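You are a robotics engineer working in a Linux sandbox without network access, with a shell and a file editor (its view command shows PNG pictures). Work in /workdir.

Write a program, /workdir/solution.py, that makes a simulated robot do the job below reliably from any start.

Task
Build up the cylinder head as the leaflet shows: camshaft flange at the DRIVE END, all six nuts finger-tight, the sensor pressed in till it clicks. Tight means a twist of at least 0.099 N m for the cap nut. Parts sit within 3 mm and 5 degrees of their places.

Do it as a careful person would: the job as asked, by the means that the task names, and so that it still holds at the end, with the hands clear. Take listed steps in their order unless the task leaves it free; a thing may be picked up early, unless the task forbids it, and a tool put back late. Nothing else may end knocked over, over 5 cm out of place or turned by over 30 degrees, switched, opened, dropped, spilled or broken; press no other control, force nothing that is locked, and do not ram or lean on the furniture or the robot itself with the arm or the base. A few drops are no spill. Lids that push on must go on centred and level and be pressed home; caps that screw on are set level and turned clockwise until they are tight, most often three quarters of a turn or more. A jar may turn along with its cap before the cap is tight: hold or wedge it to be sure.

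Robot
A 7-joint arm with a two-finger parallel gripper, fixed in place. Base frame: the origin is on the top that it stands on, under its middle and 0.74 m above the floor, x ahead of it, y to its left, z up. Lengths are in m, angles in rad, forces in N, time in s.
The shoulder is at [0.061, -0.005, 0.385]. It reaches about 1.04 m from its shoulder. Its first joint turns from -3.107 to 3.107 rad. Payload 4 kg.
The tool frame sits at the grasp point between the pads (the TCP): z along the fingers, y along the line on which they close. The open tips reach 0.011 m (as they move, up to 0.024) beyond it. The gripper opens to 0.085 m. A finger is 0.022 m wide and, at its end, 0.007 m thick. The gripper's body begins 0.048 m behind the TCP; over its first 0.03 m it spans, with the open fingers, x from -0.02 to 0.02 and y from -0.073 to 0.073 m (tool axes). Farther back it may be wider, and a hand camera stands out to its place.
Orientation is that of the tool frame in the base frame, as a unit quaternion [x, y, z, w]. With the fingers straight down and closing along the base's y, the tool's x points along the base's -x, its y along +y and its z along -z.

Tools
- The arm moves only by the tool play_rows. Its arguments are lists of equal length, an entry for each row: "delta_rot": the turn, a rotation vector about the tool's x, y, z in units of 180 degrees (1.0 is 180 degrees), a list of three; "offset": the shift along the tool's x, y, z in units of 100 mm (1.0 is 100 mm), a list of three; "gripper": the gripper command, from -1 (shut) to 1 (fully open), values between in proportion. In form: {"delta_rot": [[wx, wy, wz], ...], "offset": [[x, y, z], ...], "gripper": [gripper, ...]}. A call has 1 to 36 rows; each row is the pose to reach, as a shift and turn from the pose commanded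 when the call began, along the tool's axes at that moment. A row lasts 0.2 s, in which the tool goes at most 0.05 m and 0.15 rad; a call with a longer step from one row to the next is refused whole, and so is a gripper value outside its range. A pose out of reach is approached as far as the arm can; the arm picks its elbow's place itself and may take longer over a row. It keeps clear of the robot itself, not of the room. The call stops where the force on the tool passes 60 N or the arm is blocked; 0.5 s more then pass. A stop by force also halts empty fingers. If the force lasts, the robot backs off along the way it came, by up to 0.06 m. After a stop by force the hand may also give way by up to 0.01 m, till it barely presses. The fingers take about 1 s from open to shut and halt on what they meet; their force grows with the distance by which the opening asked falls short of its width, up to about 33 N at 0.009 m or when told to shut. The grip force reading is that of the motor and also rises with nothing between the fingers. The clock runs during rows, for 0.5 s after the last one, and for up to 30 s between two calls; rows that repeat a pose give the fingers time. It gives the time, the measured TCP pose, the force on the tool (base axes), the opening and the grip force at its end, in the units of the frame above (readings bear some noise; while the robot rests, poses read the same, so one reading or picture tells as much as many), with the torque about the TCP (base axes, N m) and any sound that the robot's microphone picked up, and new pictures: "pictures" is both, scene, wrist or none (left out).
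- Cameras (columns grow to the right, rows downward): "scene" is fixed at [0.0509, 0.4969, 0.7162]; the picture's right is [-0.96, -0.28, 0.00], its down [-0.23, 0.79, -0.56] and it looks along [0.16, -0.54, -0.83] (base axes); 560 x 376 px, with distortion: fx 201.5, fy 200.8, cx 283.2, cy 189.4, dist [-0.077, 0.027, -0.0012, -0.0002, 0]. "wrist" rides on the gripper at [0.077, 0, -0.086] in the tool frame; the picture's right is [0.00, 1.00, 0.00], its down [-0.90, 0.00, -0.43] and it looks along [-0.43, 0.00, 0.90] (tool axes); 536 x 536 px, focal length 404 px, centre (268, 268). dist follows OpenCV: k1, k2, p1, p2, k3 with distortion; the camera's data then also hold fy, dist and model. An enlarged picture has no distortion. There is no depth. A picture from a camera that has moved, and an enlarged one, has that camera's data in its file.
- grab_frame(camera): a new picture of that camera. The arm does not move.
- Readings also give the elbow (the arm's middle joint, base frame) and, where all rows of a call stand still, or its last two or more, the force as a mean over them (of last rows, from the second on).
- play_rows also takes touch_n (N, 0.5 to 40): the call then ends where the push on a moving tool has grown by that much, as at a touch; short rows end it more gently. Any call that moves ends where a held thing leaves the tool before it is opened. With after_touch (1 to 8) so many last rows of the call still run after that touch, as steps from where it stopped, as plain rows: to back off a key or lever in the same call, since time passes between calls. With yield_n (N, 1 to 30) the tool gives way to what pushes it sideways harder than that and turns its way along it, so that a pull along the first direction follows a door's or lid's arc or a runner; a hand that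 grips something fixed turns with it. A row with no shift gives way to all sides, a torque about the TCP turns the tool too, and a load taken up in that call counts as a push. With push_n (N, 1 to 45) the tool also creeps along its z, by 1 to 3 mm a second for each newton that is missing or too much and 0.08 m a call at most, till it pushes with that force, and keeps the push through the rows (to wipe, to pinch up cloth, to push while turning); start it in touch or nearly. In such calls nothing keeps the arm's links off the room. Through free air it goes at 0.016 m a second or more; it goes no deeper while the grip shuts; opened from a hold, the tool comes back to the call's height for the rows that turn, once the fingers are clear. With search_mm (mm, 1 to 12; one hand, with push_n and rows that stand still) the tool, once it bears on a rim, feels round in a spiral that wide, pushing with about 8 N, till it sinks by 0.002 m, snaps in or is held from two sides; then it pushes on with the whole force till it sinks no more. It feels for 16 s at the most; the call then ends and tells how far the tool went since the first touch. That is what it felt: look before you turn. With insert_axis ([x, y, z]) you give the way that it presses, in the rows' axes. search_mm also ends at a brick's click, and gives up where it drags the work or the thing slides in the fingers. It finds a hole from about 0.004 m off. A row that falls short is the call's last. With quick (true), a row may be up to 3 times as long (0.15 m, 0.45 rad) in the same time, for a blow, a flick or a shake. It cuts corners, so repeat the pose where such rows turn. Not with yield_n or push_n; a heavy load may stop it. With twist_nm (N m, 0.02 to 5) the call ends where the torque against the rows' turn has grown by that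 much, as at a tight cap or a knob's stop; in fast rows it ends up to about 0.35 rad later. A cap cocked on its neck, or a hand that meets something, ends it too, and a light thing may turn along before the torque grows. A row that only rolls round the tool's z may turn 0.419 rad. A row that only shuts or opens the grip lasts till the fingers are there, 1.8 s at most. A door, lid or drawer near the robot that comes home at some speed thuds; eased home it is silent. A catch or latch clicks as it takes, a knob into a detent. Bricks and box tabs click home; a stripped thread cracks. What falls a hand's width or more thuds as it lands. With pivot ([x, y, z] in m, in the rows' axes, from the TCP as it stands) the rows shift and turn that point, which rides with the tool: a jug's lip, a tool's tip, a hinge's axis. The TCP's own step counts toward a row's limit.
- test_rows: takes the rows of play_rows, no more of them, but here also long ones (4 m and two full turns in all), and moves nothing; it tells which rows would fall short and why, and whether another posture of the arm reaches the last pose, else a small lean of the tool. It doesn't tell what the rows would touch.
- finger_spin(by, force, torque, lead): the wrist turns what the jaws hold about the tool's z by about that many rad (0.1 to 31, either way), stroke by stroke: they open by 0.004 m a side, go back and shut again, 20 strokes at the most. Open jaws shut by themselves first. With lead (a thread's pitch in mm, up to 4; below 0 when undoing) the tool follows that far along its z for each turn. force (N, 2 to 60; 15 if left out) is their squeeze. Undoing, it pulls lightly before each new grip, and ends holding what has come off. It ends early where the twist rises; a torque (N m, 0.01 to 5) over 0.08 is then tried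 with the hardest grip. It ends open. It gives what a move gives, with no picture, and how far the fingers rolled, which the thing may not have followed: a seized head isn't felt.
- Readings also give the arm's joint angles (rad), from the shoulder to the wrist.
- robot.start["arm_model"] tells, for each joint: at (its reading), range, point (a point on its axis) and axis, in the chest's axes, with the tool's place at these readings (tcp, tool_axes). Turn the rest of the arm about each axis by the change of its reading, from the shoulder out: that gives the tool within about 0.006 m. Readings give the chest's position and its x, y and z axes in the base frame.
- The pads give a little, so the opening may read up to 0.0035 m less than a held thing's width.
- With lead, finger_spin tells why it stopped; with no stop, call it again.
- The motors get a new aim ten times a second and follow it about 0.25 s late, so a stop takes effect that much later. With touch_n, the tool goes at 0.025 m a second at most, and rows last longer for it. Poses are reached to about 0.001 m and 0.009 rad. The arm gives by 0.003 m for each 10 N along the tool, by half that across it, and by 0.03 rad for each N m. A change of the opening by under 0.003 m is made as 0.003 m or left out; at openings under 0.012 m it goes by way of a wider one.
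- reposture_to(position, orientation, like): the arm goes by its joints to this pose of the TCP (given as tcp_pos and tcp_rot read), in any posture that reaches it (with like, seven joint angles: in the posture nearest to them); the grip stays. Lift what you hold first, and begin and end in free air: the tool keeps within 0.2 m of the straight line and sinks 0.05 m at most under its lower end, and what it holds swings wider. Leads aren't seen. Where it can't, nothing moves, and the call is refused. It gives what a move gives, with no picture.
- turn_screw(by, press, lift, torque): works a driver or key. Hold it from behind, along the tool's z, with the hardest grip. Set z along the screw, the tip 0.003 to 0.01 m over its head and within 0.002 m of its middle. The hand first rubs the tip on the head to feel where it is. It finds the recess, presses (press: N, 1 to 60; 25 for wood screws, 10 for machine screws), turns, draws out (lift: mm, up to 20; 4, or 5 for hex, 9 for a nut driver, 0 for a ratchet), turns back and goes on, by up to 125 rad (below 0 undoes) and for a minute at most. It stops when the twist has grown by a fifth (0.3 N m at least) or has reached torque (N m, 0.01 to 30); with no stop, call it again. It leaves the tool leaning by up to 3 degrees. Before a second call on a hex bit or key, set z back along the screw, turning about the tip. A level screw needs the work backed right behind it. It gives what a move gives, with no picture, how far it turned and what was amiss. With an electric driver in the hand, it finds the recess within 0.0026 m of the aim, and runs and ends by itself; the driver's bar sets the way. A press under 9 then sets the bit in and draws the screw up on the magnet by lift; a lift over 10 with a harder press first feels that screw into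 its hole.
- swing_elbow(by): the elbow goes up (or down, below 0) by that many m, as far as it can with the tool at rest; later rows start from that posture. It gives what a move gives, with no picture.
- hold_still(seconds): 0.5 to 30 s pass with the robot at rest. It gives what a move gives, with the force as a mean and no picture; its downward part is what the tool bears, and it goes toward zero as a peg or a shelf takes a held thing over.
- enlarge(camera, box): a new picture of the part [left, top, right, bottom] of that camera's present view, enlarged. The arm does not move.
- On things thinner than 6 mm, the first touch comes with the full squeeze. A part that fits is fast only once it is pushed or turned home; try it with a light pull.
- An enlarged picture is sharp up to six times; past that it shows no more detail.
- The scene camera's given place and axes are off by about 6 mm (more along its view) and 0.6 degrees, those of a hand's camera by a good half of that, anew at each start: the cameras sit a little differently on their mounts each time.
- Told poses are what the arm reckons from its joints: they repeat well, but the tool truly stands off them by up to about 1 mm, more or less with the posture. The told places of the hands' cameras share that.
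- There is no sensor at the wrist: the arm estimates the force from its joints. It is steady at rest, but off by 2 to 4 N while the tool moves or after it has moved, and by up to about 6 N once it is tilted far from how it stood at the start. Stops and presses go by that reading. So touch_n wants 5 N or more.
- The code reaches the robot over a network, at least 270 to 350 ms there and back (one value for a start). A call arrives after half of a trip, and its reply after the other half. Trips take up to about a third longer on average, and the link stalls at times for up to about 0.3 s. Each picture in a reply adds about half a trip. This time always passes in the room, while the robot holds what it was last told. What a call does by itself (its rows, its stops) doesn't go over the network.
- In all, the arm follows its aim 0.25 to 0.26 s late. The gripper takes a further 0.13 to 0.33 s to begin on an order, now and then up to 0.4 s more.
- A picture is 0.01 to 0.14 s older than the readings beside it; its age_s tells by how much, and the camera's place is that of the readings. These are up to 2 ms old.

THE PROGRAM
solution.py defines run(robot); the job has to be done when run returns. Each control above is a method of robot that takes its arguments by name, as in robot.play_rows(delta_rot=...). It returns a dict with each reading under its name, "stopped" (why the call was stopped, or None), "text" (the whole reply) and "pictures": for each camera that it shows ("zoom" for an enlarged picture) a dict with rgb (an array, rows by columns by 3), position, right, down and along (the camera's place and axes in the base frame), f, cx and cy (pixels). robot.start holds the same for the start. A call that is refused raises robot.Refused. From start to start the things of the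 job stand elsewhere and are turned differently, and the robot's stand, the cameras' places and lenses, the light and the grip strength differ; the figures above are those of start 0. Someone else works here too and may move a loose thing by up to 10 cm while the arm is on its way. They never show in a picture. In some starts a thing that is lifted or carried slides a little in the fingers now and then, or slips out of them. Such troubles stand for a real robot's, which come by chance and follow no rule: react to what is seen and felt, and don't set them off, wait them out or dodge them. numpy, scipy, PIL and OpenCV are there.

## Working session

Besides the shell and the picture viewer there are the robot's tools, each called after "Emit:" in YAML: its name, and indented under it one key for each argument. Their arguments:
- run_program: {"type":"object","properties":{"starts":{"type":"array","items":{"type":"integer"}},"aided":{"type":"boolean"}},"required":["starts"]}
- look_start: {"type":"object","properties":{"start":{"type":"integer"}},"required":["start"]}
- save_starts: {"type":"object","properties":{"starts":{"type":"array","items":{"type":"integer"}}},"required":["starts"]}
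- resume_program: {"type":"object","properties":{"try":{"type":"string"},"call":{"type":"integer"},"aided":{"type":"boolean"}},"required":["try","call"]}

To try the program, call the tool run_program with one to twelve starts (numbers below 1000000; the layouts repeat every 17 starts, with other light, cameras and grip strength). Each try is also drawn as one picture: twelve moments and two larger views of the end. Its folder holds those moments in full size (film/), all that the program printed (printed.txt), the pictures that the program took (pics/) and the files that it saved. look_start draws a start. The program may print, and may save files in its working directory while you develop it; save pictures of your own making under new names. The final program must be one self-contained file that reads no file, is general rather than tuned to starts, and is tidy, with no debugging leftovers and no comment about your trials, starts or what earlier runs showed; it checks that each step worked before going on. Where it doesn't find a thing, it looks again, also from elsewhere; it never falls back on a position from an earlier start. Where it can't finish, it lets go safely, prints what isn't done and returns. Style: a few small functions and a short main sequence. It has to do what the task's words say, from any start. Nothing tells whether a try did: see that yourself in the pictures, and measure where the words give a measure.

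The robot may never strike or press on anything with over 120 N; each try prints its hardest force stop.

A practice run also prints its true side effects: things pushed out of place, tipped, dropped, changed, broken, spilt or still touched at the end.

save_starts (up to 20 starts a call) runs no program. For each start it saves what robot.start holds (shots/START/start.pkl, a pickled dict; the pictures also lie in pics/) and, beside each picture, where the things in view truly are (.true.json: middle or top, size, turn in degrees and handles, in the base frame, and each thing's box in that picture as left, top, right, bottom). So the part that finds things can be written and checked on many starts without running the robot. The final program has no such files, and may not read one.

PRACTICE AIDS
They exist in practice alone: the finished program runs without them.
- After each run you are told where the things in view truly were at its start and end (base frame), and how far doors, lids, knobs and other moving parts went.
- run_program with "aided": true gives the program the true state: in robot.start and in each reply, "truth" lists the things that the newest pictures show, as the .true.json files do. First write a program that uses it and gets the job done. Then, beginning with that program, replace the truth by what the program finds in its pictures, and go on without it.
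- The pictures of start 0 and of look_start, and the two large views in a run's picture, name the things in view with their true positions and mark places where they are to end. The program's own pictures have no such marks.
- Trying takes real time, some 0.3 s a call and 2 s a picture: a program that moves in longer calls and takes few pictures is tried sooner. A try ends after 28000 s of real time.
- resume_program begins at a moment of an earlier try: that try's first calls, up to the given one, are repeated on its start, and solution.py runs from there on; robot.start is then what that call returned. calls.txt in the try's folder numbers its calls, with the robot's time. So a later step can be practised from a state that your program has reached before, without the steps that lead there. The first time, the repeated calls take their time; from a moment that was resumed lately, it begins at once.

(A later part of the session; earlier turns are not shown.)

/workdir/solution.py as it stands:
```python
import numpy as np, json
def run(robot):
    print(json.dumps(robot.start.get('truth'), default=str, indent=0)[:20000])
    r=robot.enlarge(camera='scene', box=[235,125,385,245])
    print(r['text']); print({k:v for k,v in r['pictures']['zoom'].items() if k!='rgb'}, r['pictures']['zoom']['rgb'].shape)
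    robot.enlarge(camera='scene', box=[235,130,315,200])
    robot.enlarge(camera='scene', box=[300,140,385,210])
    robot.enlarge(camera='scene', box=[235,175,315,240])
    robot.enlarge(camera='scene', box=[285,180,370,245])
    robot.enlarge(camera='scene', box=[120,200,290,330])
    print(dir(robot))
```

View /workdir/runs/003_start6/film.png

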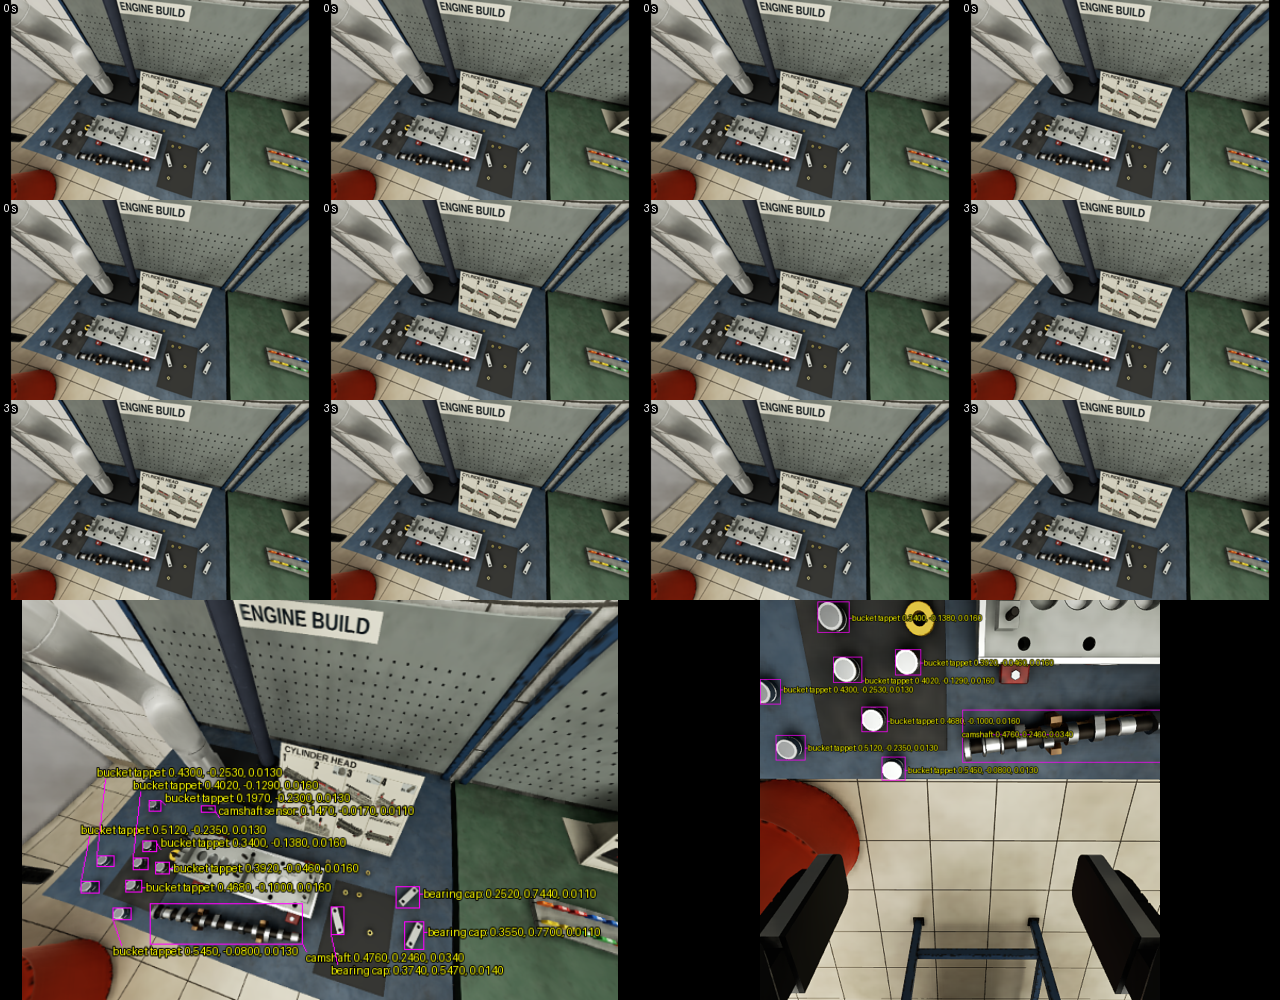

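View /workdir/runs/003_start6/pics/001_zoom.png

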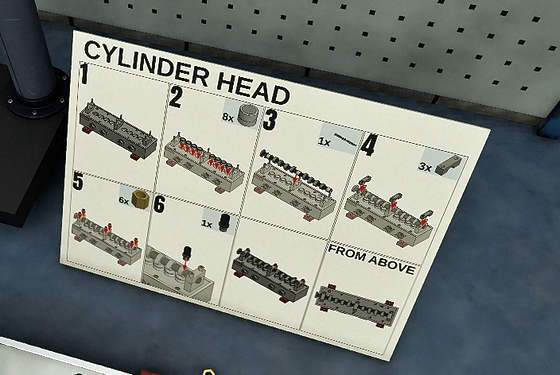

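View /workdir/runs/003_start6/pics/006_zoom.png

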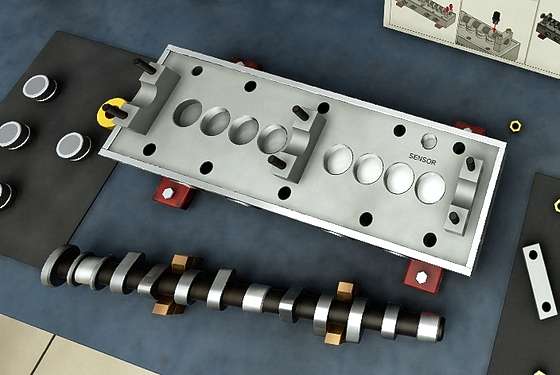

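```bash
cd /workdir; python3 -c "
import cv2,numpy as np
ims=[cv2.imread(f'runs/003_start6/pics/00{i}_zoom.png') for i in (2,3,4,5)]
ims=[cv2.resize(i,(840,564),interpolation=cv2.INTER_CUBIC) for i in ims]
cv2.imwrite('dev/a.png',np.vstack([np.hstack(ims[:2]),np.hstack(ims[2:])]))
"
```

```text
(no output)
```

View /workdir/dev/a.png

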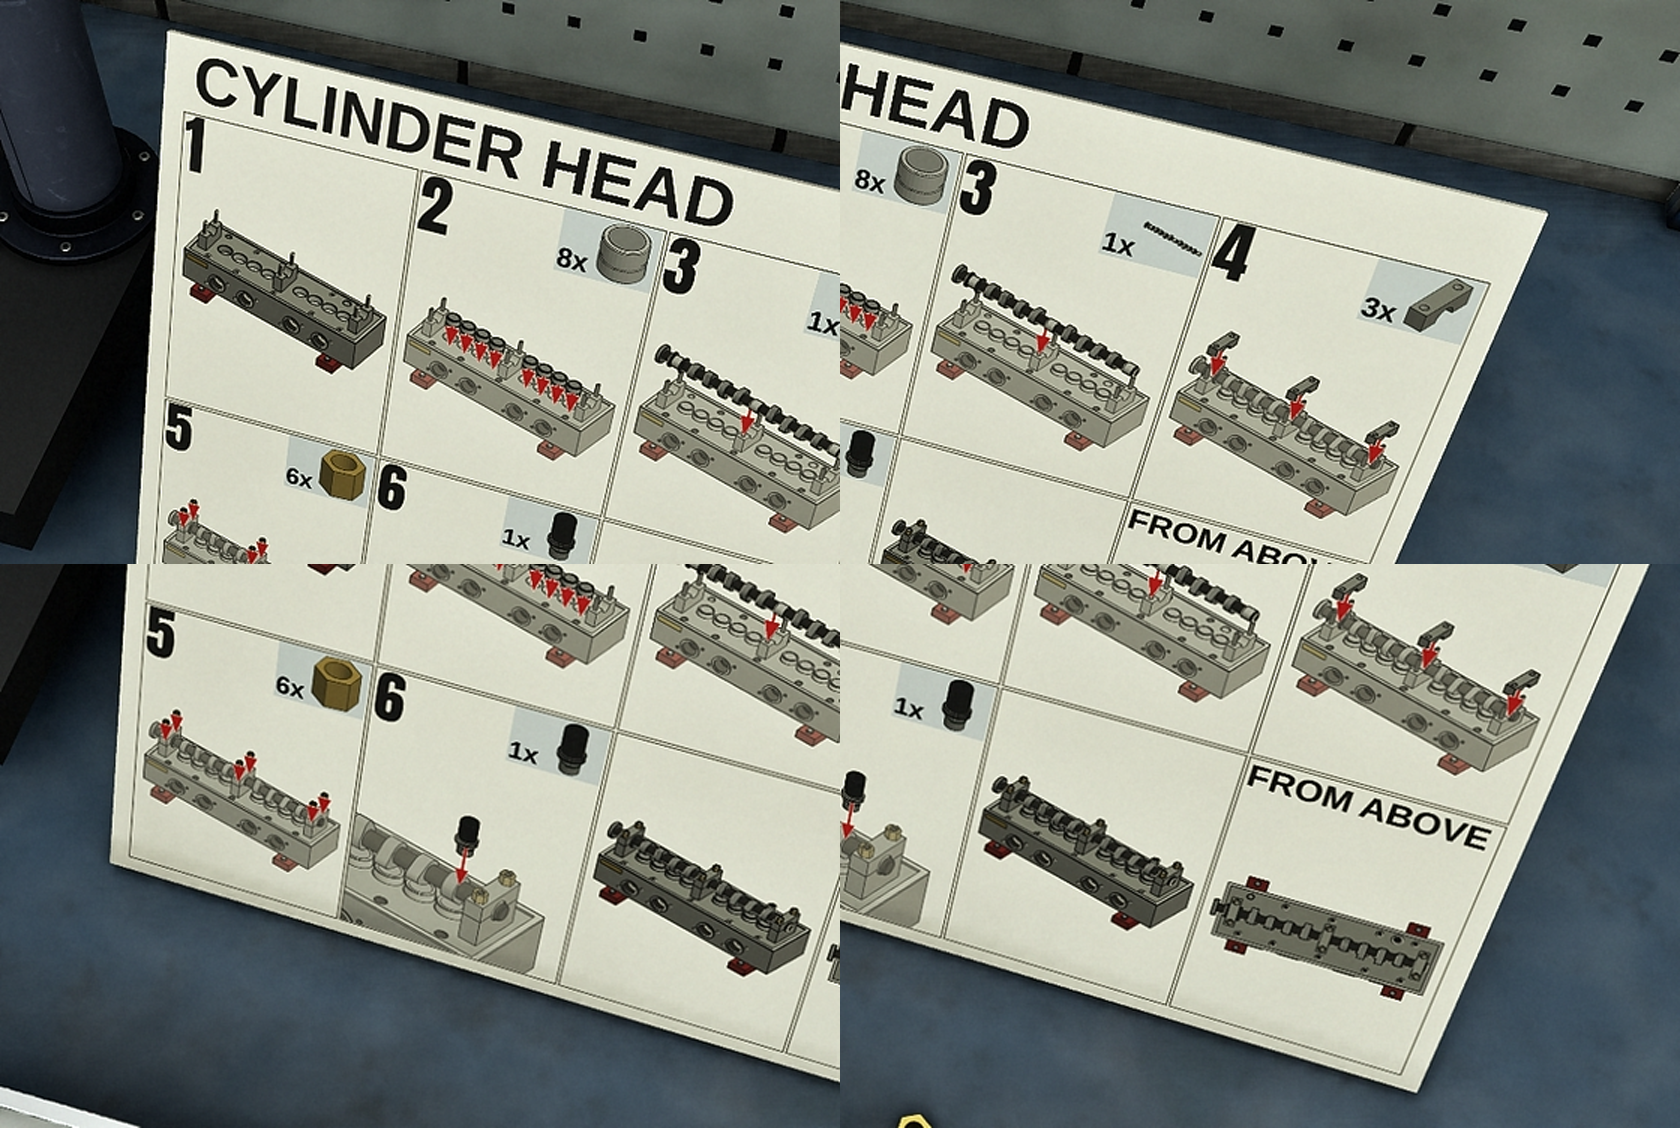

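```bash
cd /workdir; cat > dev/base0.py <<'E'
import numpy as np, pickle, json, time
from scipy.spatial.transform import Rotation as Rot
DOWN=np.diag([-1.,1.,-1.])
def rz(a): return Rot.from_rotvec([0,0,a]).as_matrix()
def ry(a): return Rot.from_rotvec([0,a,0]).as_matrix()
def rx(a): return Rot.from_rotvec([a,0,0]).as_matrix()
LOG=[]
class Arm:
    def __init__(s,robot):
        s.r=robot; s.last=robot.start; s.g=1.0
    @property
    def p(s): return np.array(s.last['tcp_pos'],float)
    @property
    def R(s): return Rot.from_quat(s.last['tcp_rot']).as_matrix()
    def show(s,tag=''):
        l=s.last
        print(tag,'t',l['clock'],'p',l['tcp_pos'],'F',l['wrist_force'],'T',l['wrist_torque'],'w',l['width'],l['grip_force'],'stop',l['stopped'])
    def move(s,p,R=None,g=None,step=0.045,hold=1,**kw):
        if g is not None: s.g=g
        R=s.R if R is None else R
        while True:
            d=s.R.T@(np.array(p)-s.p); w=Rot.from_matrix(s.R.T@R).as_rotvec()
            n=int(max(1,np.ceil(np.linalg.norm(d)/step),np.ceil(np.linalg.norm(w)/0.14)))
            fr=[min(1,(i+1)/n) for i in range(n+hold)][:36]
            s.last=s.r.play_rows(delta_rot=[(w*f/np.pi).tolist() for f in fr],offset=[(d*f*10).tolist() for f in fr],gripper=[s.g]*len(fr),**kw)
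            if fr[-1]==1 or s.last['stopped']: return s.last
    def grip(s,width,n=1):
        s.g=float(np.clip(width/0.085*2-1,-1,1))
        s.last=s.r.play_rows(delta_rot=[[0,0,0]]*n,offset=[[0,0,0]]*n,gripper=[s.g]*n)
        return s.last
    def rec(s,tag,pic,r):
        LOG.append(dict(tag=tag,pic=pic,p=s.p,R=s.R,q=s.last.get('joint angles'),width=s.last['width'],truth=r.get('truth')))
        return pic
    def pic(s,tag='',cam='wrist'):
        r=s.r.grab_frame(camera=cam); return s.rec(tag,r['pictures'][cam],r)
    def zoom(s,box,tag='',cam='wrist'):
        r=s.r.enlarge(camera=cam,box=[int(b) for b in box]); return s.rec(tag,r['pictures']['zoom'],r)
    def aim(s,target,dist,yaw=0,pitch=0):
        """camera looks at target; pitch 0 = straight down"""
        R=rz(yaw)@DOWN@ry(0.4445+pitch)
        along=R@np.array([-0.43,0,0.903])
        p=np.array(target)-along*dist-R@np.array([0.077,0,-0.086])
        return s.move(p,R)
def save(name='log.pkl'): pickle.dump(LOG,open(name,'wb'))
E
cat > dev/e1.py <<'E'
def run(robot):
    a=Arm(robot)
    import os; print(os.getcwd())
    a.aim([0.33,0.25,0.08],0.45); print(a.last['text']); a.pic('top')
    print(a.last.keys())
    a.aim([0.33,0.14,0.08],0.28); a.show(); a.pic('topA')
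    a.aim([0.33,0.36,0.08],0.28); a.show(); a.pic('topB')
    a.aim([0.47,0.36,0.03],0.28); a.show(); a.pic('camB')
    a.aim([0.47,0.14,0.03],0.28); a.show(); a.pic('camA')
    a.aim([0.34,-0.06,0.02],0.28); a.show(); a.pic('stand')
    a.aim([0.36,0.55,0.02],0.30); a.show(); a.pic('nuts')
    a.aim([0.2,-0.02,0.02],0.34,pitch=0.2); a.show(); a.pic('sensor')
    a.aim([0.33,0.25,0.08],0.4,pitch=0.8); a.show(); a.pic('side'); print(a.last['text'])
    save()
E
cat dev/base0.py dev/e1.py > solution.py
```

```text
(no output)
```

Emit:
run_program:
  starts: [6]
  aided: true

```text
start 6: the program ran to its end; ended at 28 s after 18 calls; force stops 0; side effects: none; picture: runs/004_start6/film.png
truly, at the start (base frame, m): bucket tappet middle [0.512, -0.235, 0.013], turned -58.0 degrees; bucket tappet middle [0.392, -0.046, 0.016], turned -86.0 degrees; bucket tappet middle [0.468, -0.1, 0.016], turned 102.0 degrees; bucket tappet middle [0.34, -0.138, 0.016], turned 154.0 degrees; bucket tappet middle [0.197, -0.23, 0.013], turned -148.0 degrees; bucket tappet middle [0.402, -0.129, 0.016], turned 166.0 degrees; bucket tappet middle [0.545, -0.08, 0.013], turned 14.0 degrees; bucket tappet middle [0.43, -0.253, 0.013], turned -22.0 degrees; camshaft middle [0.476, 0.246, 0.034], turned 98.0 degrees; bearing cap middle [0.374, 0.547, 0.014], turned -60.0 degrees; bearing cap middle [0.355, 0.77, 0.011], turned -111.0 degrees; bearing cap middle [0.252, 0.744, 0.011], turned -127.0 degrees; camshaft sensor middle [0.147, -0.017, 0.011], turned -14.0 degrees; sensor stand middle [0.342, -0.027, 0.012], turned 90.0 degrees; camshaft rest middle [0.475, 0.256, 0.019], turned 98.0 degrees
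truly, at the end (base frame, m): bucket tappet middle [0.512, -0.235, 0.013], turned -58.0 degrees; bucket tappet middle [0.392, -0.046, 0.016], turned -86.0 degrees; bucket tappet middle [0.468, -0.1, 0.016], turned 102.0 degrees; bucket tappet middle [0.34, -0.138, 0.016], turned 154.0 degrees; bucket tappet middle [0.197, -0.23, 0.013], turned -148.0 degrees; bucket tappet middle [0.402, -0.129, 0.016], turned 166.0 degrees; bucket tappet middle [0.43, -0.253, 0.013], turned -22.0 degrees; camshaft middle [0.476, 0.246, 0.034], turned 98.0 degrees; bearing cap middle [0.374, 0.547, 0.014], turned -60.0 degrees; bearing cap middle [0.355, 0.77, 0.011], turned -111.0 degrees; bearing cap middle [0.252, 0.744, 0.011], turned -127.0 degrees; camshaft sensor middle [0.147, -0.017, 0.011], turned -14.0 degrees; camshaft rest middle [0.475, 0.256, 0.019], turned 98.0 degrees; sensor stand middle [0.342, -0.027, 0.012], turned 90.0 degrees
/workdir/runs/004_start6
clock: 2.1
tcp_pos: [0.3625, 0.2502, 0.4197]
tcp_rot: [0.0, 0.975, -0.002, -0.222]
wrist_force: [-1.5, 1.2, -0.2]
wrist_torque: [-0.16, -0.34, -0.06]
width: 0.0852
grip_force: 0.0
joint angles: [0.0, 0.679, -1.03, 1.253, 0.202, 1.765, 2.162]
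elbow: [0.3199, -0.0082, 0.716]
joints allow a turn about the tool's z of: [5.934, -1.396]
chest position: [0.0, 0.0, 0.3847]
chest axes: [[1.0, 0.0001, 0.0], [-0.0001, 1.0, 0.0], [0.0, 0.0, 1.0]]
dict_keys(['stopped', 'text', 'clock', 'tcp_pos', 'tcp_rot', 'wrist_force', 'wrist_torque', 'width', 'grip_force', 'joint angles', 'elbow', "joints allow a turn about the tool's z of", 'chest position', 'chest axes', 'truth', 'pictures'])
 t 4.7 p [0.3632, 0.1403, 0.2487] F [0.9, 1.8, 1.0] T [-0.18, 0.01, -0.06] w 0.0852 0.0 stop None
 t 7.4 p [0.3633, 0.3607, 0.2487] F [0.1, 0.9, 1.9] T [-0.14, -0.12, -0.09] w 0.0852 0.0 stop None
 t 9.8 p [0.5026, 0.3591, 0.1995] F [-0.3, 0.4, 0.3] T [-0.28, -0.23, -0.14] w 0.0852 0.2 stop None
 t 12.4 p [0.5015, 0.1395, 0.1995] F [1.1, 1.0, 0.5] T [-0.24, 0.03, -0.14] w 0.0852 0.1 stop None
 t 15.3 p [0.3725, -0.0604, 0.1892] F [-0.1, 1.5, 0.4] T [-0.21, -0.12, -0.02] w 0.0852 0.1 stop None
 t 20.0 p [0.3916, 0.5504, 0.2077] F [-0.8, 0.1, -0.7] T [-0.05, -0.18, -0.08] w 0.0852 0.0 stop None
 t 24.6 p [0.2754, -0.0195, 0.2386] F [0.3, 1.9, 2.5] T [-0.29, -0.11, 0.08] w 0.0852 0.1 stop None
 t 27.7 p [0.4441, 0.1398, 0.2503] F [1.1, 1.8, 0.7] T [-0.25, -0.19, 0.03] w 0.0852 0.1 stop None
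clock: 27.7
tcp_pos: [0.4441, 0.1398, 0.2503]
tcp_rot: [0.002, 0.878, -0.001, -0.478]
wrist_force: [1.1, 1.8, 0.7]
wrist_torque: [-0.25, -0.19, 0.03]
width: 0.0852
grip_force: 0.1
joint angles: [0.031, 1.187, -0.501, 0.911, 0.075, 2.049, 2.663]
elbow: [0.4492, 0.0058, 0.5452]
out of reach, approached as far as the arm can: row 6 (row 6: joint 6 at its end (1 is at the shoulder); short by 0.03 m and 0.052 rad)
joints allow a turn about the tool's z of: [5.934, -0.349]
chest position: [0.0, 0.0, 0.3847]
chest axes: [[1.0, 0.0, 0.0], [0.0, 1.0, 0.0], [0.0, 0.0, 1.0]]
```

```bash
cd /workdir; cat > dev/mont.py <<'E'
import sys,cv2,numpy as np,glob
def mont(files,out,cols=3,size=None):
    ims=[cv2.imread(f) if isinstance(f,str) else f for f in files]
    h=size or max(i.shape[0] for i in ims); w=size or max(i.shape[1] for i in ims)
    o=[]
    for f,i in zip(files,ims):
        if size:
            k=size/max(i.shape[:2]); i=cv2.resize(i,None,fx=k,fy=k,interpolation=cv2.INTER_AREA if k<1 else cv2.INTER_CUBIC)
        c=np.zeros((h,w,3),np.uint8); c[:i.shape[0],:i.shape[1]]=i[:h,:w]
        if isinstance(f,str): cv2.putText(c,f.split('/')[-1][:-4],(3,14),0,0.5,(0,255,255),1)
        o.append(c)
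    while len(o)%cols: o.append(o[0]*0)
    cv2.imwrite(out,np.vstack([np.hstack(o[i:i+cols]) for i in range(0,len(o),cols)]))
if __name__=='__main__':
    # mont.py run cols size n1 n2 ... (or a-b)
    run=glob.glob(f'/workdir/runs/{int(sys.argv[1]):03d}_*')[0]; fs=[]
    for a in sys.argv[4:]:
        r=range(int(a.split('-')[0]),int(a.split('-')[-1])+1)
        for n in r: fs+=sorted(glob.glob(f'{run}/pics/{n:03d}_*.png'))
    mont(fs,'/workdir/dev/a.png',int(sys.argv[2]),int(sys.argv[3]) or None)
E
ls runs/004_start6/pics | tr '\n' ' '; python3 dev/mont.py 4 3 0 1-18
```

```text
000_scene.json 000_scene.png 000_wrist.json 000_wrist.png 002_wrist.json 002_wrist.png 004_wrist.json 004_wrist.png 007_wrist.json 007_wrist.png 009_wrist.json 009_wrist.png 012_wrist.json 012_wrist.png 015_wrist.json 015_wrist.png 017_wrist.json 017_wrist.png 020_wrist.json 020_wrist.png 023_wrist.json 023_wrist.png 
```

View /workdir/dev/a.png

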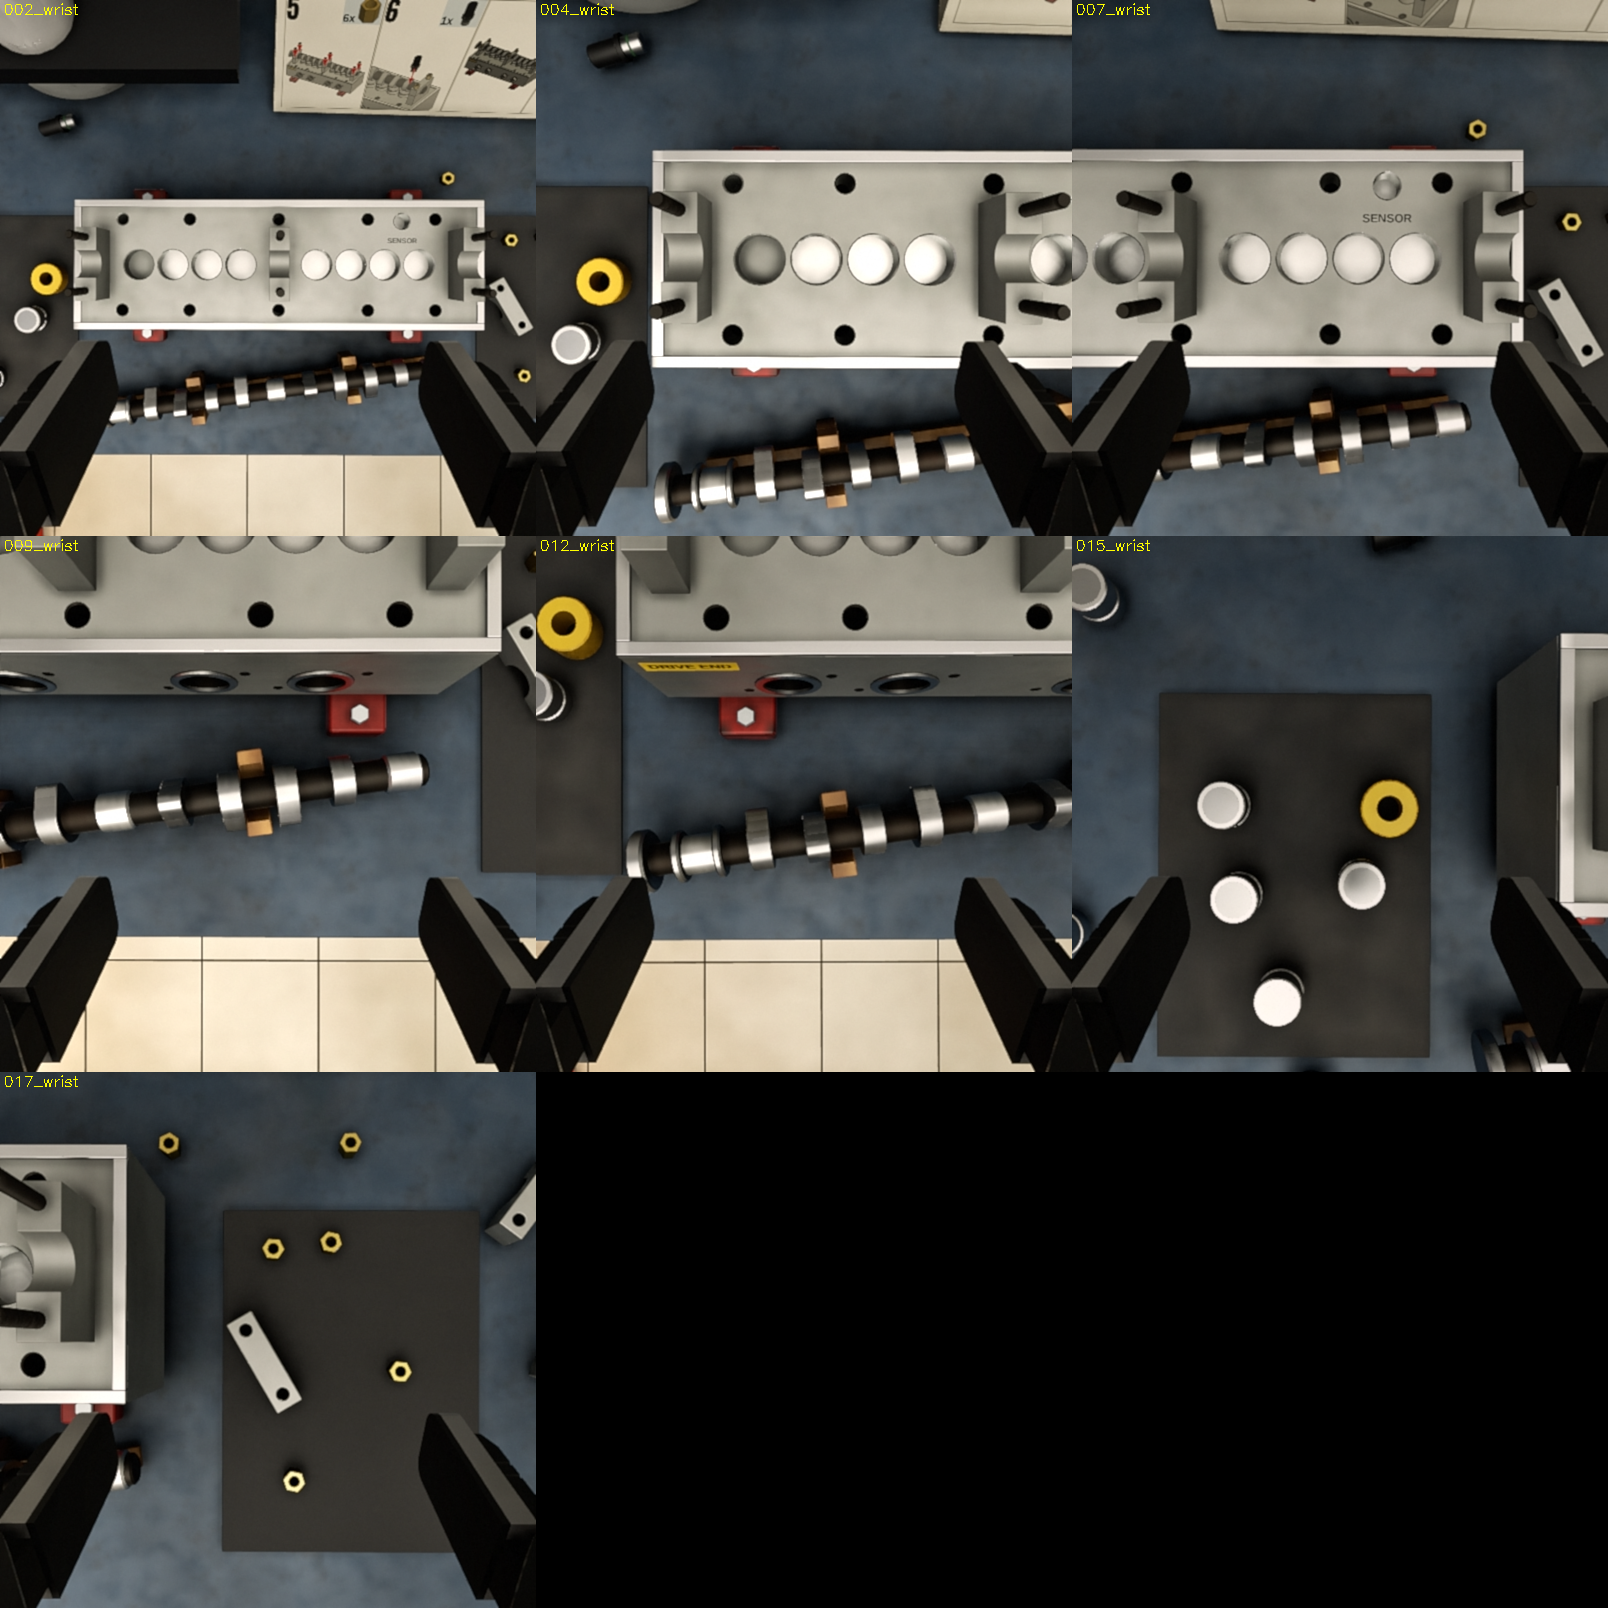

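```bash
cd /workdir; cat > dev/kin0.py <<'E'
class Kin:
    def __init__(s,start):
        m=start['arm_model']; s.at=np.array(m['at']); s.rng=np.array(m['range'])
        s.C=np.array(start['chest axes']).T; s.c=np.array(start['chest position'])
        s.pt=np.array(m['point'])@s.C.T+s.c; ax=np.array(m['axis'])@s.C.T; s.ax=ax/np.linalg.norm(ax,axis=1)[:,None]
        s.tcp=s.C@np.array(m['tcp'])+s.c; s.R0=s.C@np.array(m['tool_axes']).T
    def fk(s,q):
        R=np.eye(3); t=np.zeros(3); P=[];A=[]
        Rs=Rot.from_rotvec(s.ax*(np.array(q)-s.at)[:,None]).as_matrix()
        for i in range(7):
            P.append(R@s.pt[i]+t); A.append(R@s.ax[i])
            t=t+R@(s.pt[i]-Rs[i]@s.pt[i]); R=R@Rs[i]
        return R@s.tcp+t,R@s.R0,np.array(P),np.array(A)
    def ik(s,p,R,j3=0.0):
        w=np.array(p)-0.31*R[:,2]-s.pt[1]
        az=np.arctan2(w[1],w[0]); d=np.clip(np.linalg.norm(w),0.15,0.73)
        q4=np.arccos((d*d-0.4208**2-0.3143**2)/(2*0.4208*0.3143))
        q2=np.arccos(w[2]/np.linalg.norm(w))-np.arctan2(0.3143*np.sin(q4),0.4208+0.3143*np.cos(q4))
        q=np.array([az,q2,j3,q4,0,np.pi-q2-q4,0.])
        _,Rq,_,A=s.fk(q); q[6]=Rot.from_matrix(R@Rq.T).as_rotvec()@A[6]
        free=[0,1,3,4,5,6]
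        for _ in range(30):
            pq,Rq,P,A=s.fk(q); e=np.r_[p-pq,Rot.from_matrix(R@Rq.T).as_rotvec()*0.3]
            if np.linalg.norm(e)<1e-4:
                q=(q+np.pi)%(2*np.pi)-np.pi; return q
            J=np.vstack([np.cross(A,pq-P).T,A.T*0.3])[:,free]
            dq=np.linalg.solve(J.T@J+1e-5*np.eye(6),J.T@e); q[free]+=dq/max(1,np.abs(dq).max()/0.4)
        return None
def goto(a,p,R):
    q=a.kin.ik(np.array(p,float),R)
    kw={} if q is None else dict(like=np.clip(q,a.kin.rng[:,0],a.kin.rng[:,1]).tolist())
    try:
        a.last=a.r.reposture_to(position=list(map(float,p)),orientation=Rot.from_matrix(R).as_quat().tolist(),**kw)
    except a.r.Refused as e:
        print('refused',e,None if q is None else q.round(2)); return False
    return True
def view(target,dist,yaw=0,pitch=0):
    R=rz(yaw)@DOWN@ry(0.4445+pitch)
    along=R@np.array([-0.43,0,0.903])
    return np.array(target)-along*dist-R@np.array([0.077,0,-0.086]),R
E
cat > dev/t.py <<'E'
exec(open('dev/base0.py').read()); exec(open('dev/kin0.py').read())
np.set_printoptions(precision=3,suppress=True)
d=pickle.load(open('shots/6/start.pkl','rb')); k=Kin(d)
p,R,P,A=k.fk(np.zeros(7)); print(p,R,P,A)
for yaw in (0,1,2,np.pi,-2,-1):
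    print(yaw,k.ik(np.array([0.4,0,0.1]),rz(yaw)@DOWN))
for yaw in (0,1.57,np.pi,-1.57):
  for dist in (0.3,0.45,0.6):
    print(yaw,dist,k.ik(*view([0.4,0.0,0.05],dist,yaw)))
E
python3 dev/t.py
```

```text
[0.06  0.001 1.429] [[-1.  0. -0.]
 [-0. -1. -0.]
 [-0. -0.  1.]] [[ 0.06   0.     0.256]
 [ 0.06  -0.005  0.385]
 [ 0.06  -0.012  0.595]
 [ 0.06  -0.005  0.806]
 [ 0.06   0.001  1.014]
 [ 0.06   0.001  1.12 ]
 [ 0.06   0.001  1.287]] [[ 0.  0.  1.]
 [-0.  1.  0.]
 [-0. -0. -1.]
 [-0.  1.  0.]
 [-0.  0. -1.]
 [-0.  1.  0.]
 [ 0.  0. -1.]]
0 [-0.004  0.672  0.     2.219  0.     0.25  -3.138]
1 [-0.004  0.672  0.     2.219  0.     0.25  -2.138]
2 [-0.004  0.672  0.     2.219  0.     0.25  -1.138]
3.141592653589793 [-0.004  0.672  0.     2.219  0.     0.251  0.004]
-2 [-0.004  0.672  0.     2.219  0.     0.251  1.145]
-1 [-0.004  0.672  0.     2.219  0.     0.251  2.145]
0 0.3 [-0.003  0.667  0.     1.58   0.001  1.34  -3.14 ]
0 0.45 [-0.003  0.503  0.     1.34   0.001  1.743 -3.139]
0 0.6 [-0.003  0.489  0.     0.882  0.001  2.216 -3.139]
1.57 0.3 [ 0.449  0.447  0.     2.02   0.499  0.943 -2.373]
1.57 0.45 [ 0.449  0.217  0.     1.769  0.406  1.377 -2.145]
1.57 0.6 [ 0.449  0.154  0.     1.359  0.41   1.813 -1.959]
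3.141592653589793 0.3 [-0.008  0.099  0.     2.606  0.378 -0.008 -0.371]
3.141592653589793 0.45 [-0.009 -0.279  0.     2.244 -0.005  0.733  0.011]
3.141592653589793 0.6 [-0.009 -0.334  0.     1.788 -0.004  1.242  0.009]
-1.57 0.3 [-0.457  0.447  0.     2.02  -0.497  0.944  2.378]
-1.57 0.45 [-0.457  0.217  0.     1.769 -0.404  1.378  2.151]
-1.57 0.6 [-0.457  0.154  0.     1.359 -0.409  1.815  1.965]
```

```bash
cd /workdir; cat > dev/e2.py <<'E'
def run(robot):
    a=Arm(robot); a.kin=Kin(robot.start)
    c=np.array([0.33,0.25,0.09]); az=0.74
    def shot(tag,t,d,yaw,pitch,zooms=()):
        t0=time.time()
        if goto(a,*view(t,d,yaw,pitch)):
            a.show(tag); print('   ',a.last['joint angles'],round(time.time()-t0,1)); a.pic(tag)
            for z in zooms: a.zoom(z,tag+'z')
    mid=[(178,178,358,358)]
    for i,(yaw,pitch,dy) in enumerate([(0,0,-0.08),(0,0,0.08),(0,-0.45,0),(-1.0,-0.2,0),(-1.57,-0.2,0),(-2.3,-0.1,0),(1.3,-0.2,0),(1.9,-0.3,0),(2.6,0.0,0),(-1.57,0.1,0),(1.57,0.1,0)]):
        shot(f'cal{i}',c+[0,dy,0],0.30,yaw,pitch)
    shot('sadA',[0.33,0.075,0.12],0.22,0,-0.7,mid)
    shot('sadA2',[0.33,0.075,0.12],0.22,1.57,-0.8,mid)
    shot('sadA3',[0.33,0.075,0.12],0.22,0,0,mid)
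    shot('sadC',[0.33,0.42,0.12],0.22,0,-0.7,mid)
    shot('sadC3',[0.33,0.42,0.12],0.22,0,0,mid)
    shot('sens',[0.29,0.36,0.09],0.22,0,0,mid)
    shot('sens2',[0.29,0.36,0.09],0.22,0,-0.35,mid)
    shot('bore',[0.33,0.32,0.09],0.22,0,-0.55,mid)
    shot('sensor',[0.147,-0.017,0.011],0.3,-0.5,0.4,[(223,223,313,313)])
    shot('sensor',[0.147,-0.017,0.011],0.33,2.4,-0.3,[(223,223,313,313)])
    shot('camA',[0.49,0.13,0.034],0.25,0.14,0,[(0,134,268,402),(268,134,536,402)])
    shot('camB',[0.462,0.35,0.034],0.25,0.14,0,[(0,134,268,402),(268,134,536,402)])
    shot('camE',[0.49,0.13,0.034],0.25,1.7,-0.9,mid)
    shot('cap',[0.374,0.547,0.014],0.2,0.52,0,mid)
    shot('cap2',[0.374,0.547,0.014],0.22,-1.05,-0.9,mid)
    shot('tap',[0.40,-0.08,0.014],0.22,0.5,-0.7,mid)
    # boom
    for p,yaw in (([0.45,0.0,0.45],2.2),):
        R=rz(yaw)@DOWN@ry(-1.3)
        if goto(a,p,R): a.pic('boom')
    save()
E
cat dev/base0.py dev/kin0.py dev/e2.py > solution.py
```

```text
(no output)
```

Emit:
run_program:
  starts: [6]

```text
start 6: the program ran to its end; ended at 144 s after 66 calls; force stops 1, the hardest at 60 N; side effects: none; picture: runs/005_start6/film.png
truly, at the start (base frame, m): bucket tappet middle [0.512, -0.235, 0.013], turned -58.0 degrees; bucket tappet middle [0.392, -0.046, 0.016], turned -86.0 degrees; bucket tappet middle [0.468, -0.1, 0.016], turned 102.0 degrees; bucket tappet middle [0.34, -0.138, 0.016], turned 154.0 degrees; bucket tappet middle [0.197, -0.23, 0.013], turned -148.0 degrees; bucket tappet middle [0.402, -0.129, 0.016], turned 166.0 degrees; bucket tappet middle [0.545, -0.08, 0.013], turned 14.0 degrees; bucket tappet middle [0.43, -0.253, 0.013], turned -22.0 degrees; camshaft middle [0.476, 0.246, 0.034],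 turned 98.0 degrees; bearing cap middle [0.374, 0.547, 0.014], turned -60.0 degrees; bearing cap middle [0.355, 0.77, 0.011], turned -111.0 degrees; bearing cap middle [0.252, 0.744, 0.011], turned -127.0 degrees; camshaft sensor middle [0.147, -0.017, 0.011], turned -14.0 degrees; sensor stand middle [0.342, -0.027, 0.012], turned 90.0 degrees; camshaft rest middle [0.475, 0.256, 0.019], turned 98.0 degrees
truly, at the end (base frame, m): bucket tappet middle [0.512, -0.235, 0.013], turned -58.0 degrees; bucket tappet middle [0.392, -0.046, 0.016], turned -86.0 degrees; bucket tappet middle [0.468, -0.1, 0.016], turned 102.0 degrees; bucket tappet middle [0.34, -0.138, 0.016], turned 154.0 degrees; bucket tappet middle [0.197, -0.23, 0.013], turned -148.0 degrees; bucket tappet middle [0.402, -0.129, 0.016], turned 166.0 degrees; bucket tappet middle [0.545, -0.08, 0.013], turned 14.0 degrees; bucket tappet middle [0.43, -0.253, 0.013], turned -22.0 degrees; camshaft middle [0.476, 0.246, 0.034], turned 98.0 degrees; bearing cap middle [0.374, 0.547, 0.014], turned -60.0 degrees; bearing cap middle [0.355, 0.77, 0.011], turned -111.0 degrees; bearing cap middle [0.252, 0.744, 0.011], turned -127.0 degrees; camshaft sensor middle [0.147, -0.017, 0.011], turned -14.0 degrees
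 0.3005, 0.2747] F [-1.0, 0.7, 2.4] T [-0.01, -0.4, 0.06] w 0.0852 0.0 stop None
    [1.063, 0.691, 0.045, 1.447, 0.243, 1.482, -2.676] 7.9
refused it found no way there; nothing moved [0.47 0.06 0.   2.62 0.45 0.26 2.25]
sadA2 t 72.8 p [0.33, 0.0189, 0.2198] F [-0.3, 1.1, -0.6] T [-0.13, -0.07, -0.16] w 0.0852 0.1 stop None
    [-0.328, 0.316, -0.01, 2.316, -0.532, 0.696, -0.812] 3.0
sadA3 t 85.8 p [0.3626, 0.075, 0.2291] F [0.0, 1.1, 0.9] T [-0.24, -0.05, 0.05] w 0.0852 0.1 stop None
    [0.133, 0.576, -0.051, 1.815, -0.054, 1.192, 2.991] 5.7
sadC t 91.8 p [0.2839, 0.42, 0.2242] F [0.5, -0.2, 0.4] T [0.16, -0.01, -0.03] w 0.0852 0.1 stop None
    [1.22, 0.553, -0.023, 1.789, 0.377, 0.756, 1.63] 2.4
sadC3 t 96.4 p [0.3627, 0.4204, 0.2291] F [-0.7, 0.7, 1.0] T [-0.1, -0.35, -0.02] w 0.0852 0.0 stop None
    [0.764, 0.883, 0.002, 1.162, -0.307, 1.433, 2.471] 1.7
sens t 99.5 p [0.3221, 0.3602, 0.1999] F [0.3, 1.7, 0.6] T [-0.17, 0.02, 0.1] w 0.0852 0.0 stop None
    [0.705, 0.78, -0.052, 1.503, -0.281, 1.204, 2.539] 1.0
sens2 t 102.7 p [0.2834, 0.3604, 0.2042] F [-1.5, 0.0, -0.2] T [-0.08, -0.29, 0.04] w 0.0852 0.1 stop None
    [0.949, 0.562, -0.007, 1.824, -0.105, 0.812, 2.258] 1.1
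bore t 105.6 p [0.3006, 0.3199, 0.2001] F [-0.8, 1.4, 0.8] T [-0.22, -0.12, 0.06] w 0.0852 0.1 stop None
    [0.976, 0.475, -0.017, 2.021, 0.168, 0.593, 2.016] 1.0
sensor t 109.2 p [0.3458, 0.2121, 0.181] F [-1.2, 1.7, 2.1] T [-0.22, -0.32, -0.06] w 0.0852 0.0 stop the force on the tool passed its limit at 60 N (the readings are from after the stop); the commanded pose is now the measured one
    [0.579, 0.545, -0.096, 1.991, 0.093, 0.74, 2.307] 1.3
refused it found no way there; nothing moved [-0.14 -0.24  0.    2.77  0.17  0.5  -0.75]
camA t 113.7 p [0.5222, 0.1348, 0.1728] F [-1.1, 2.0, -0.2] T [-0.39, -0.17, 0.16] w 0.0852 0.1 stop None
    [0.223, 0.974, -0.059, 1.164, -0.003, 1.442, 3.012] 1.5
camB t 117.4 p [0.4939, 0.355, 0.1735] F [-0.5, 0.3, 0.2] T [-0.17, -0.16, -0.09] w 0.0852 0.1 stop None
    [0.579, 1.14, -0.01, 0.782, -0.176, 1.623, 2.721] 1.2
camE t 130.1 p [0.5012, 0.0423, 0.1463] F [1.4, 2.7, 1.8] T [-0.35, -0.02, 0.12] w 0.0852 0.1 stop None
    [-0.19, 0.773, 0.016, 1.78, -0.6, 0.845, -0.775] 5.2
refused it found no way there; nothing moved None
refused it found no way there; nothing moved None
tap t 136.1 p [0.3595, -0.1025, 0.1185] F [-0.6, 0.5, 0.8] T [-0.05, -0.19, -0.04] w 0.0852 0.2 stop None
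    [-0.513, 0.606, 0.049, 2.44, -1.684, 0.251, -0.421] 2.0
```

```bash
cd /workdir; cat > dev/show.py <<'E'
import sys,pickle,glob,cv2,numpy as np
sys.path.insert(0,'/workdir/dev')
from mont import mont
run=glob.glob(f'/workdir/runs/{int(sys.argv[1]):03d}_*')[0]
L=pickle.load(open(run+'/log.pkl','rb'))
if len(sys.argv)==2: print([(i,l['tag']) for i,l in enumerate(L)]); sys.exit()
ims=[]
for a in sys.argv[4:]:
    for n in range(int(a.split('-')[0]),int(a.split('-')[-1])+1):
        im=L[n]['pic']['rgb'][...,::-1].copy(); cv2.putText(im,f"{n} {L[n]['tag']}",(3,16),0,0.6,(0,255,255),2); ims.append(im)
mont(ims,'/workdir/dev/a.png',int(sys.argv[2]),int(sys.argv[3]) or None)
E
python3 dev/show.py 5; head -30 runs/005_start6/printed.txt | cut -c1-150
```

```text
[(0, 'cal0'), (1, 'cal1'), (2, 'cal2'), (3, 'cal3'), (4, 'cal4'), (5, 'cal5'), (6, 'cal6'), (7, 'cal7'), (8, 'cal8'), (9, 'cal9'), (10, 'cal10'), (11, 'sadA2'), (12, 'sadA2z'), (13, 'sadA3'), (14, 'sadA3z'), (15, 'sadC'), (16, 'sadCz'), (17, 'sadC3'), (18, 'sadC3z'), (19, 'sens'), (20, 'sensz'), (21, 'sens2'), (22, 'sens2z'), (23, 'bore'), (24, 'borez'), (25, 'sensor'), (26, 'sensorz'), (27, 'camA'), (28, 'camAz'), (29, 'camAz'), (30, 'camB'), (31, 'camBz'), (32, 'camBz'), (33, 'camE'), (34, 'camEz'), (35, 'tap'), (36, 'tapz'), (37, 'boom')]
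cal0 t 3.8 p [0.3624, 0.1703, 0.2795] F [0.5, 0.0, 0.1] T [-0.11, -0.18, 0.02] w 0.0852 0.0 stop None
    [0.374, 0.539, 0.007, 1.67, -0.164, 1.356, 2.848] 2.1
cal1 t 6.2 p [0.3629, 0.3302, 0.2793] F [1.7, 0.7, 0.6] T [-0.24, 0.08, -0.07] w 0.0852 0.0 stop None
    [0.618, 0.7, -0.058, 1.361, -0.227, 1.442, 2.546] 1.2
cal2 t 9.5 p [0.2768, 0.2499, 0.2748] F [0.0, 0.9, 0.0] T [-0.1, 0.02, -0.22] w 0.0852 0.1 stop None
    [0.836, 0.232, -0.026, 2.072, 0.016, 0.838, 2.267] 1.8
cal3 t 12.6 p [0.3271, 0.2545, 0.2816] F [-0.8, 0.9, 0.1] T [-0.23, -0.23, -0.21] w 0.0852 0.0 stop None
    [0.555, 0.3, -0.002, 1.981, -0.312, 0.89, 1.782] 1.5
cal4 t 15.8 p [0.3294, 0.2557, 0.2824] F [1.9, 0.4, -1.0] T [-0.01, 0.15, -0.2] w 0.0852 0.1 stop None
    [0.606, 0.222, 0.019, 2.093, -0.316, 0.714, 1.21] 1.7
cal5 t 20.2 p [0.3217, 0.2399, 0.2811] F [-0.1, 0.3, -0.1] T [0.08, -0.09, -0.15] w 0.0852 0.1 stop None
    [0.698, 0.091, 0.005, 2.306, -0.133, 0.407, 0.264] 2.2
cal6 t 30.3 p [0.3286, 0.2444, 0.2822] F [0.7, 0.7, 0.4] T [-0.07, -0.02, -0.12] w 0.0852 0.2 stop None
    [0.834, 0.429, 0.005, 1.772, 0.12, 1.164, -2.726] 5.5
cal7 t 33.6 p [0.338, 0.2268, 0.2799] F [-0.1, 0.8, 0.2] T [-0.11, -0.07, 0.11] w 0.0852 0.1 stop None
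    [0.787, 0.321, -0.009, 1.932, 0.164, 0.962, -2.14] 1.7
cal8 t 36.3 p [0.3019, 0.2671, 0.2789] F [-0.1, -0.9, 1.0] T [0.07, -0.08, 0.04] w 0.0852 0.1 stop None
    [1.178, 0.339, -0.03, 2.023, 0.56, 0.949, -2.122] 1.3
cal9 t 50.0 p [0.3293, 0.1993, 0.2751] F [-0.1, 1.6, -0.8] T [-0.07, -0.3, -0.15] w 0.0852 0.0 stop None
    [0.099, 0.216, -0.047, 2.306, -0.852, 0.73, 2.101] 7.8
cal10 t 65.4 p [0.3299, 0.3005, 0.2747] F [-1.0, 0.7, 2.4] T [-0.01, -0.4, 0.06] w 0.0852 0.0 stop None
    [1.063, 0.691, 0.045, 1.447, 0.243, 1.482, -2.676] 7.9
refused it found no way there; nothing moved [0.47 0.06 0.   2.62 0.45 0.26 2.25]
sadA2 t 72.8 p [0.33, 0.0189, 0.2198] F [-0.3, 1.1, -0.6] T [-0.13, -0.07, -0.16] w 0.0852 0.1 stop None
    [-0.328, 0.316, -0.01, 2.316, -0.532, 0.696, -0.812] 3.0
sadA3 t 85.8 p [0.3626, 0.075, 0.2291] F [0.0, 1.1, 0.9] T [-0.24, -0.05, 0.05] w 0.0852 0.1 stop None
    [0.133, 0.576, -0.051, 1.815, -0.054, 1.192, 2.991] 5.7
sadC t 91.8 p [0.2839, 0.42, 0.2242] F [0.5, -0.2, 0.4] T [0.16, -0.01, -0.03] w 0.0852 0.1 stop None
    [1.22, 0.553, -0.023, 1.789, 0.377, 0.756, 1.63] 2.4
sadC3 t 96.4 p [0.3627, 0.4204, 0.2291] F [-0.7, 0.7, 1.0] T [-0.1, -0.35, -0.02] w 0.0852 0.0 stop None
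```

```bash
cd /workdir; python3 dev/show.py 5 3 0 12 14 16 20 22 24 34 36 37
```

```text
(no output)
```

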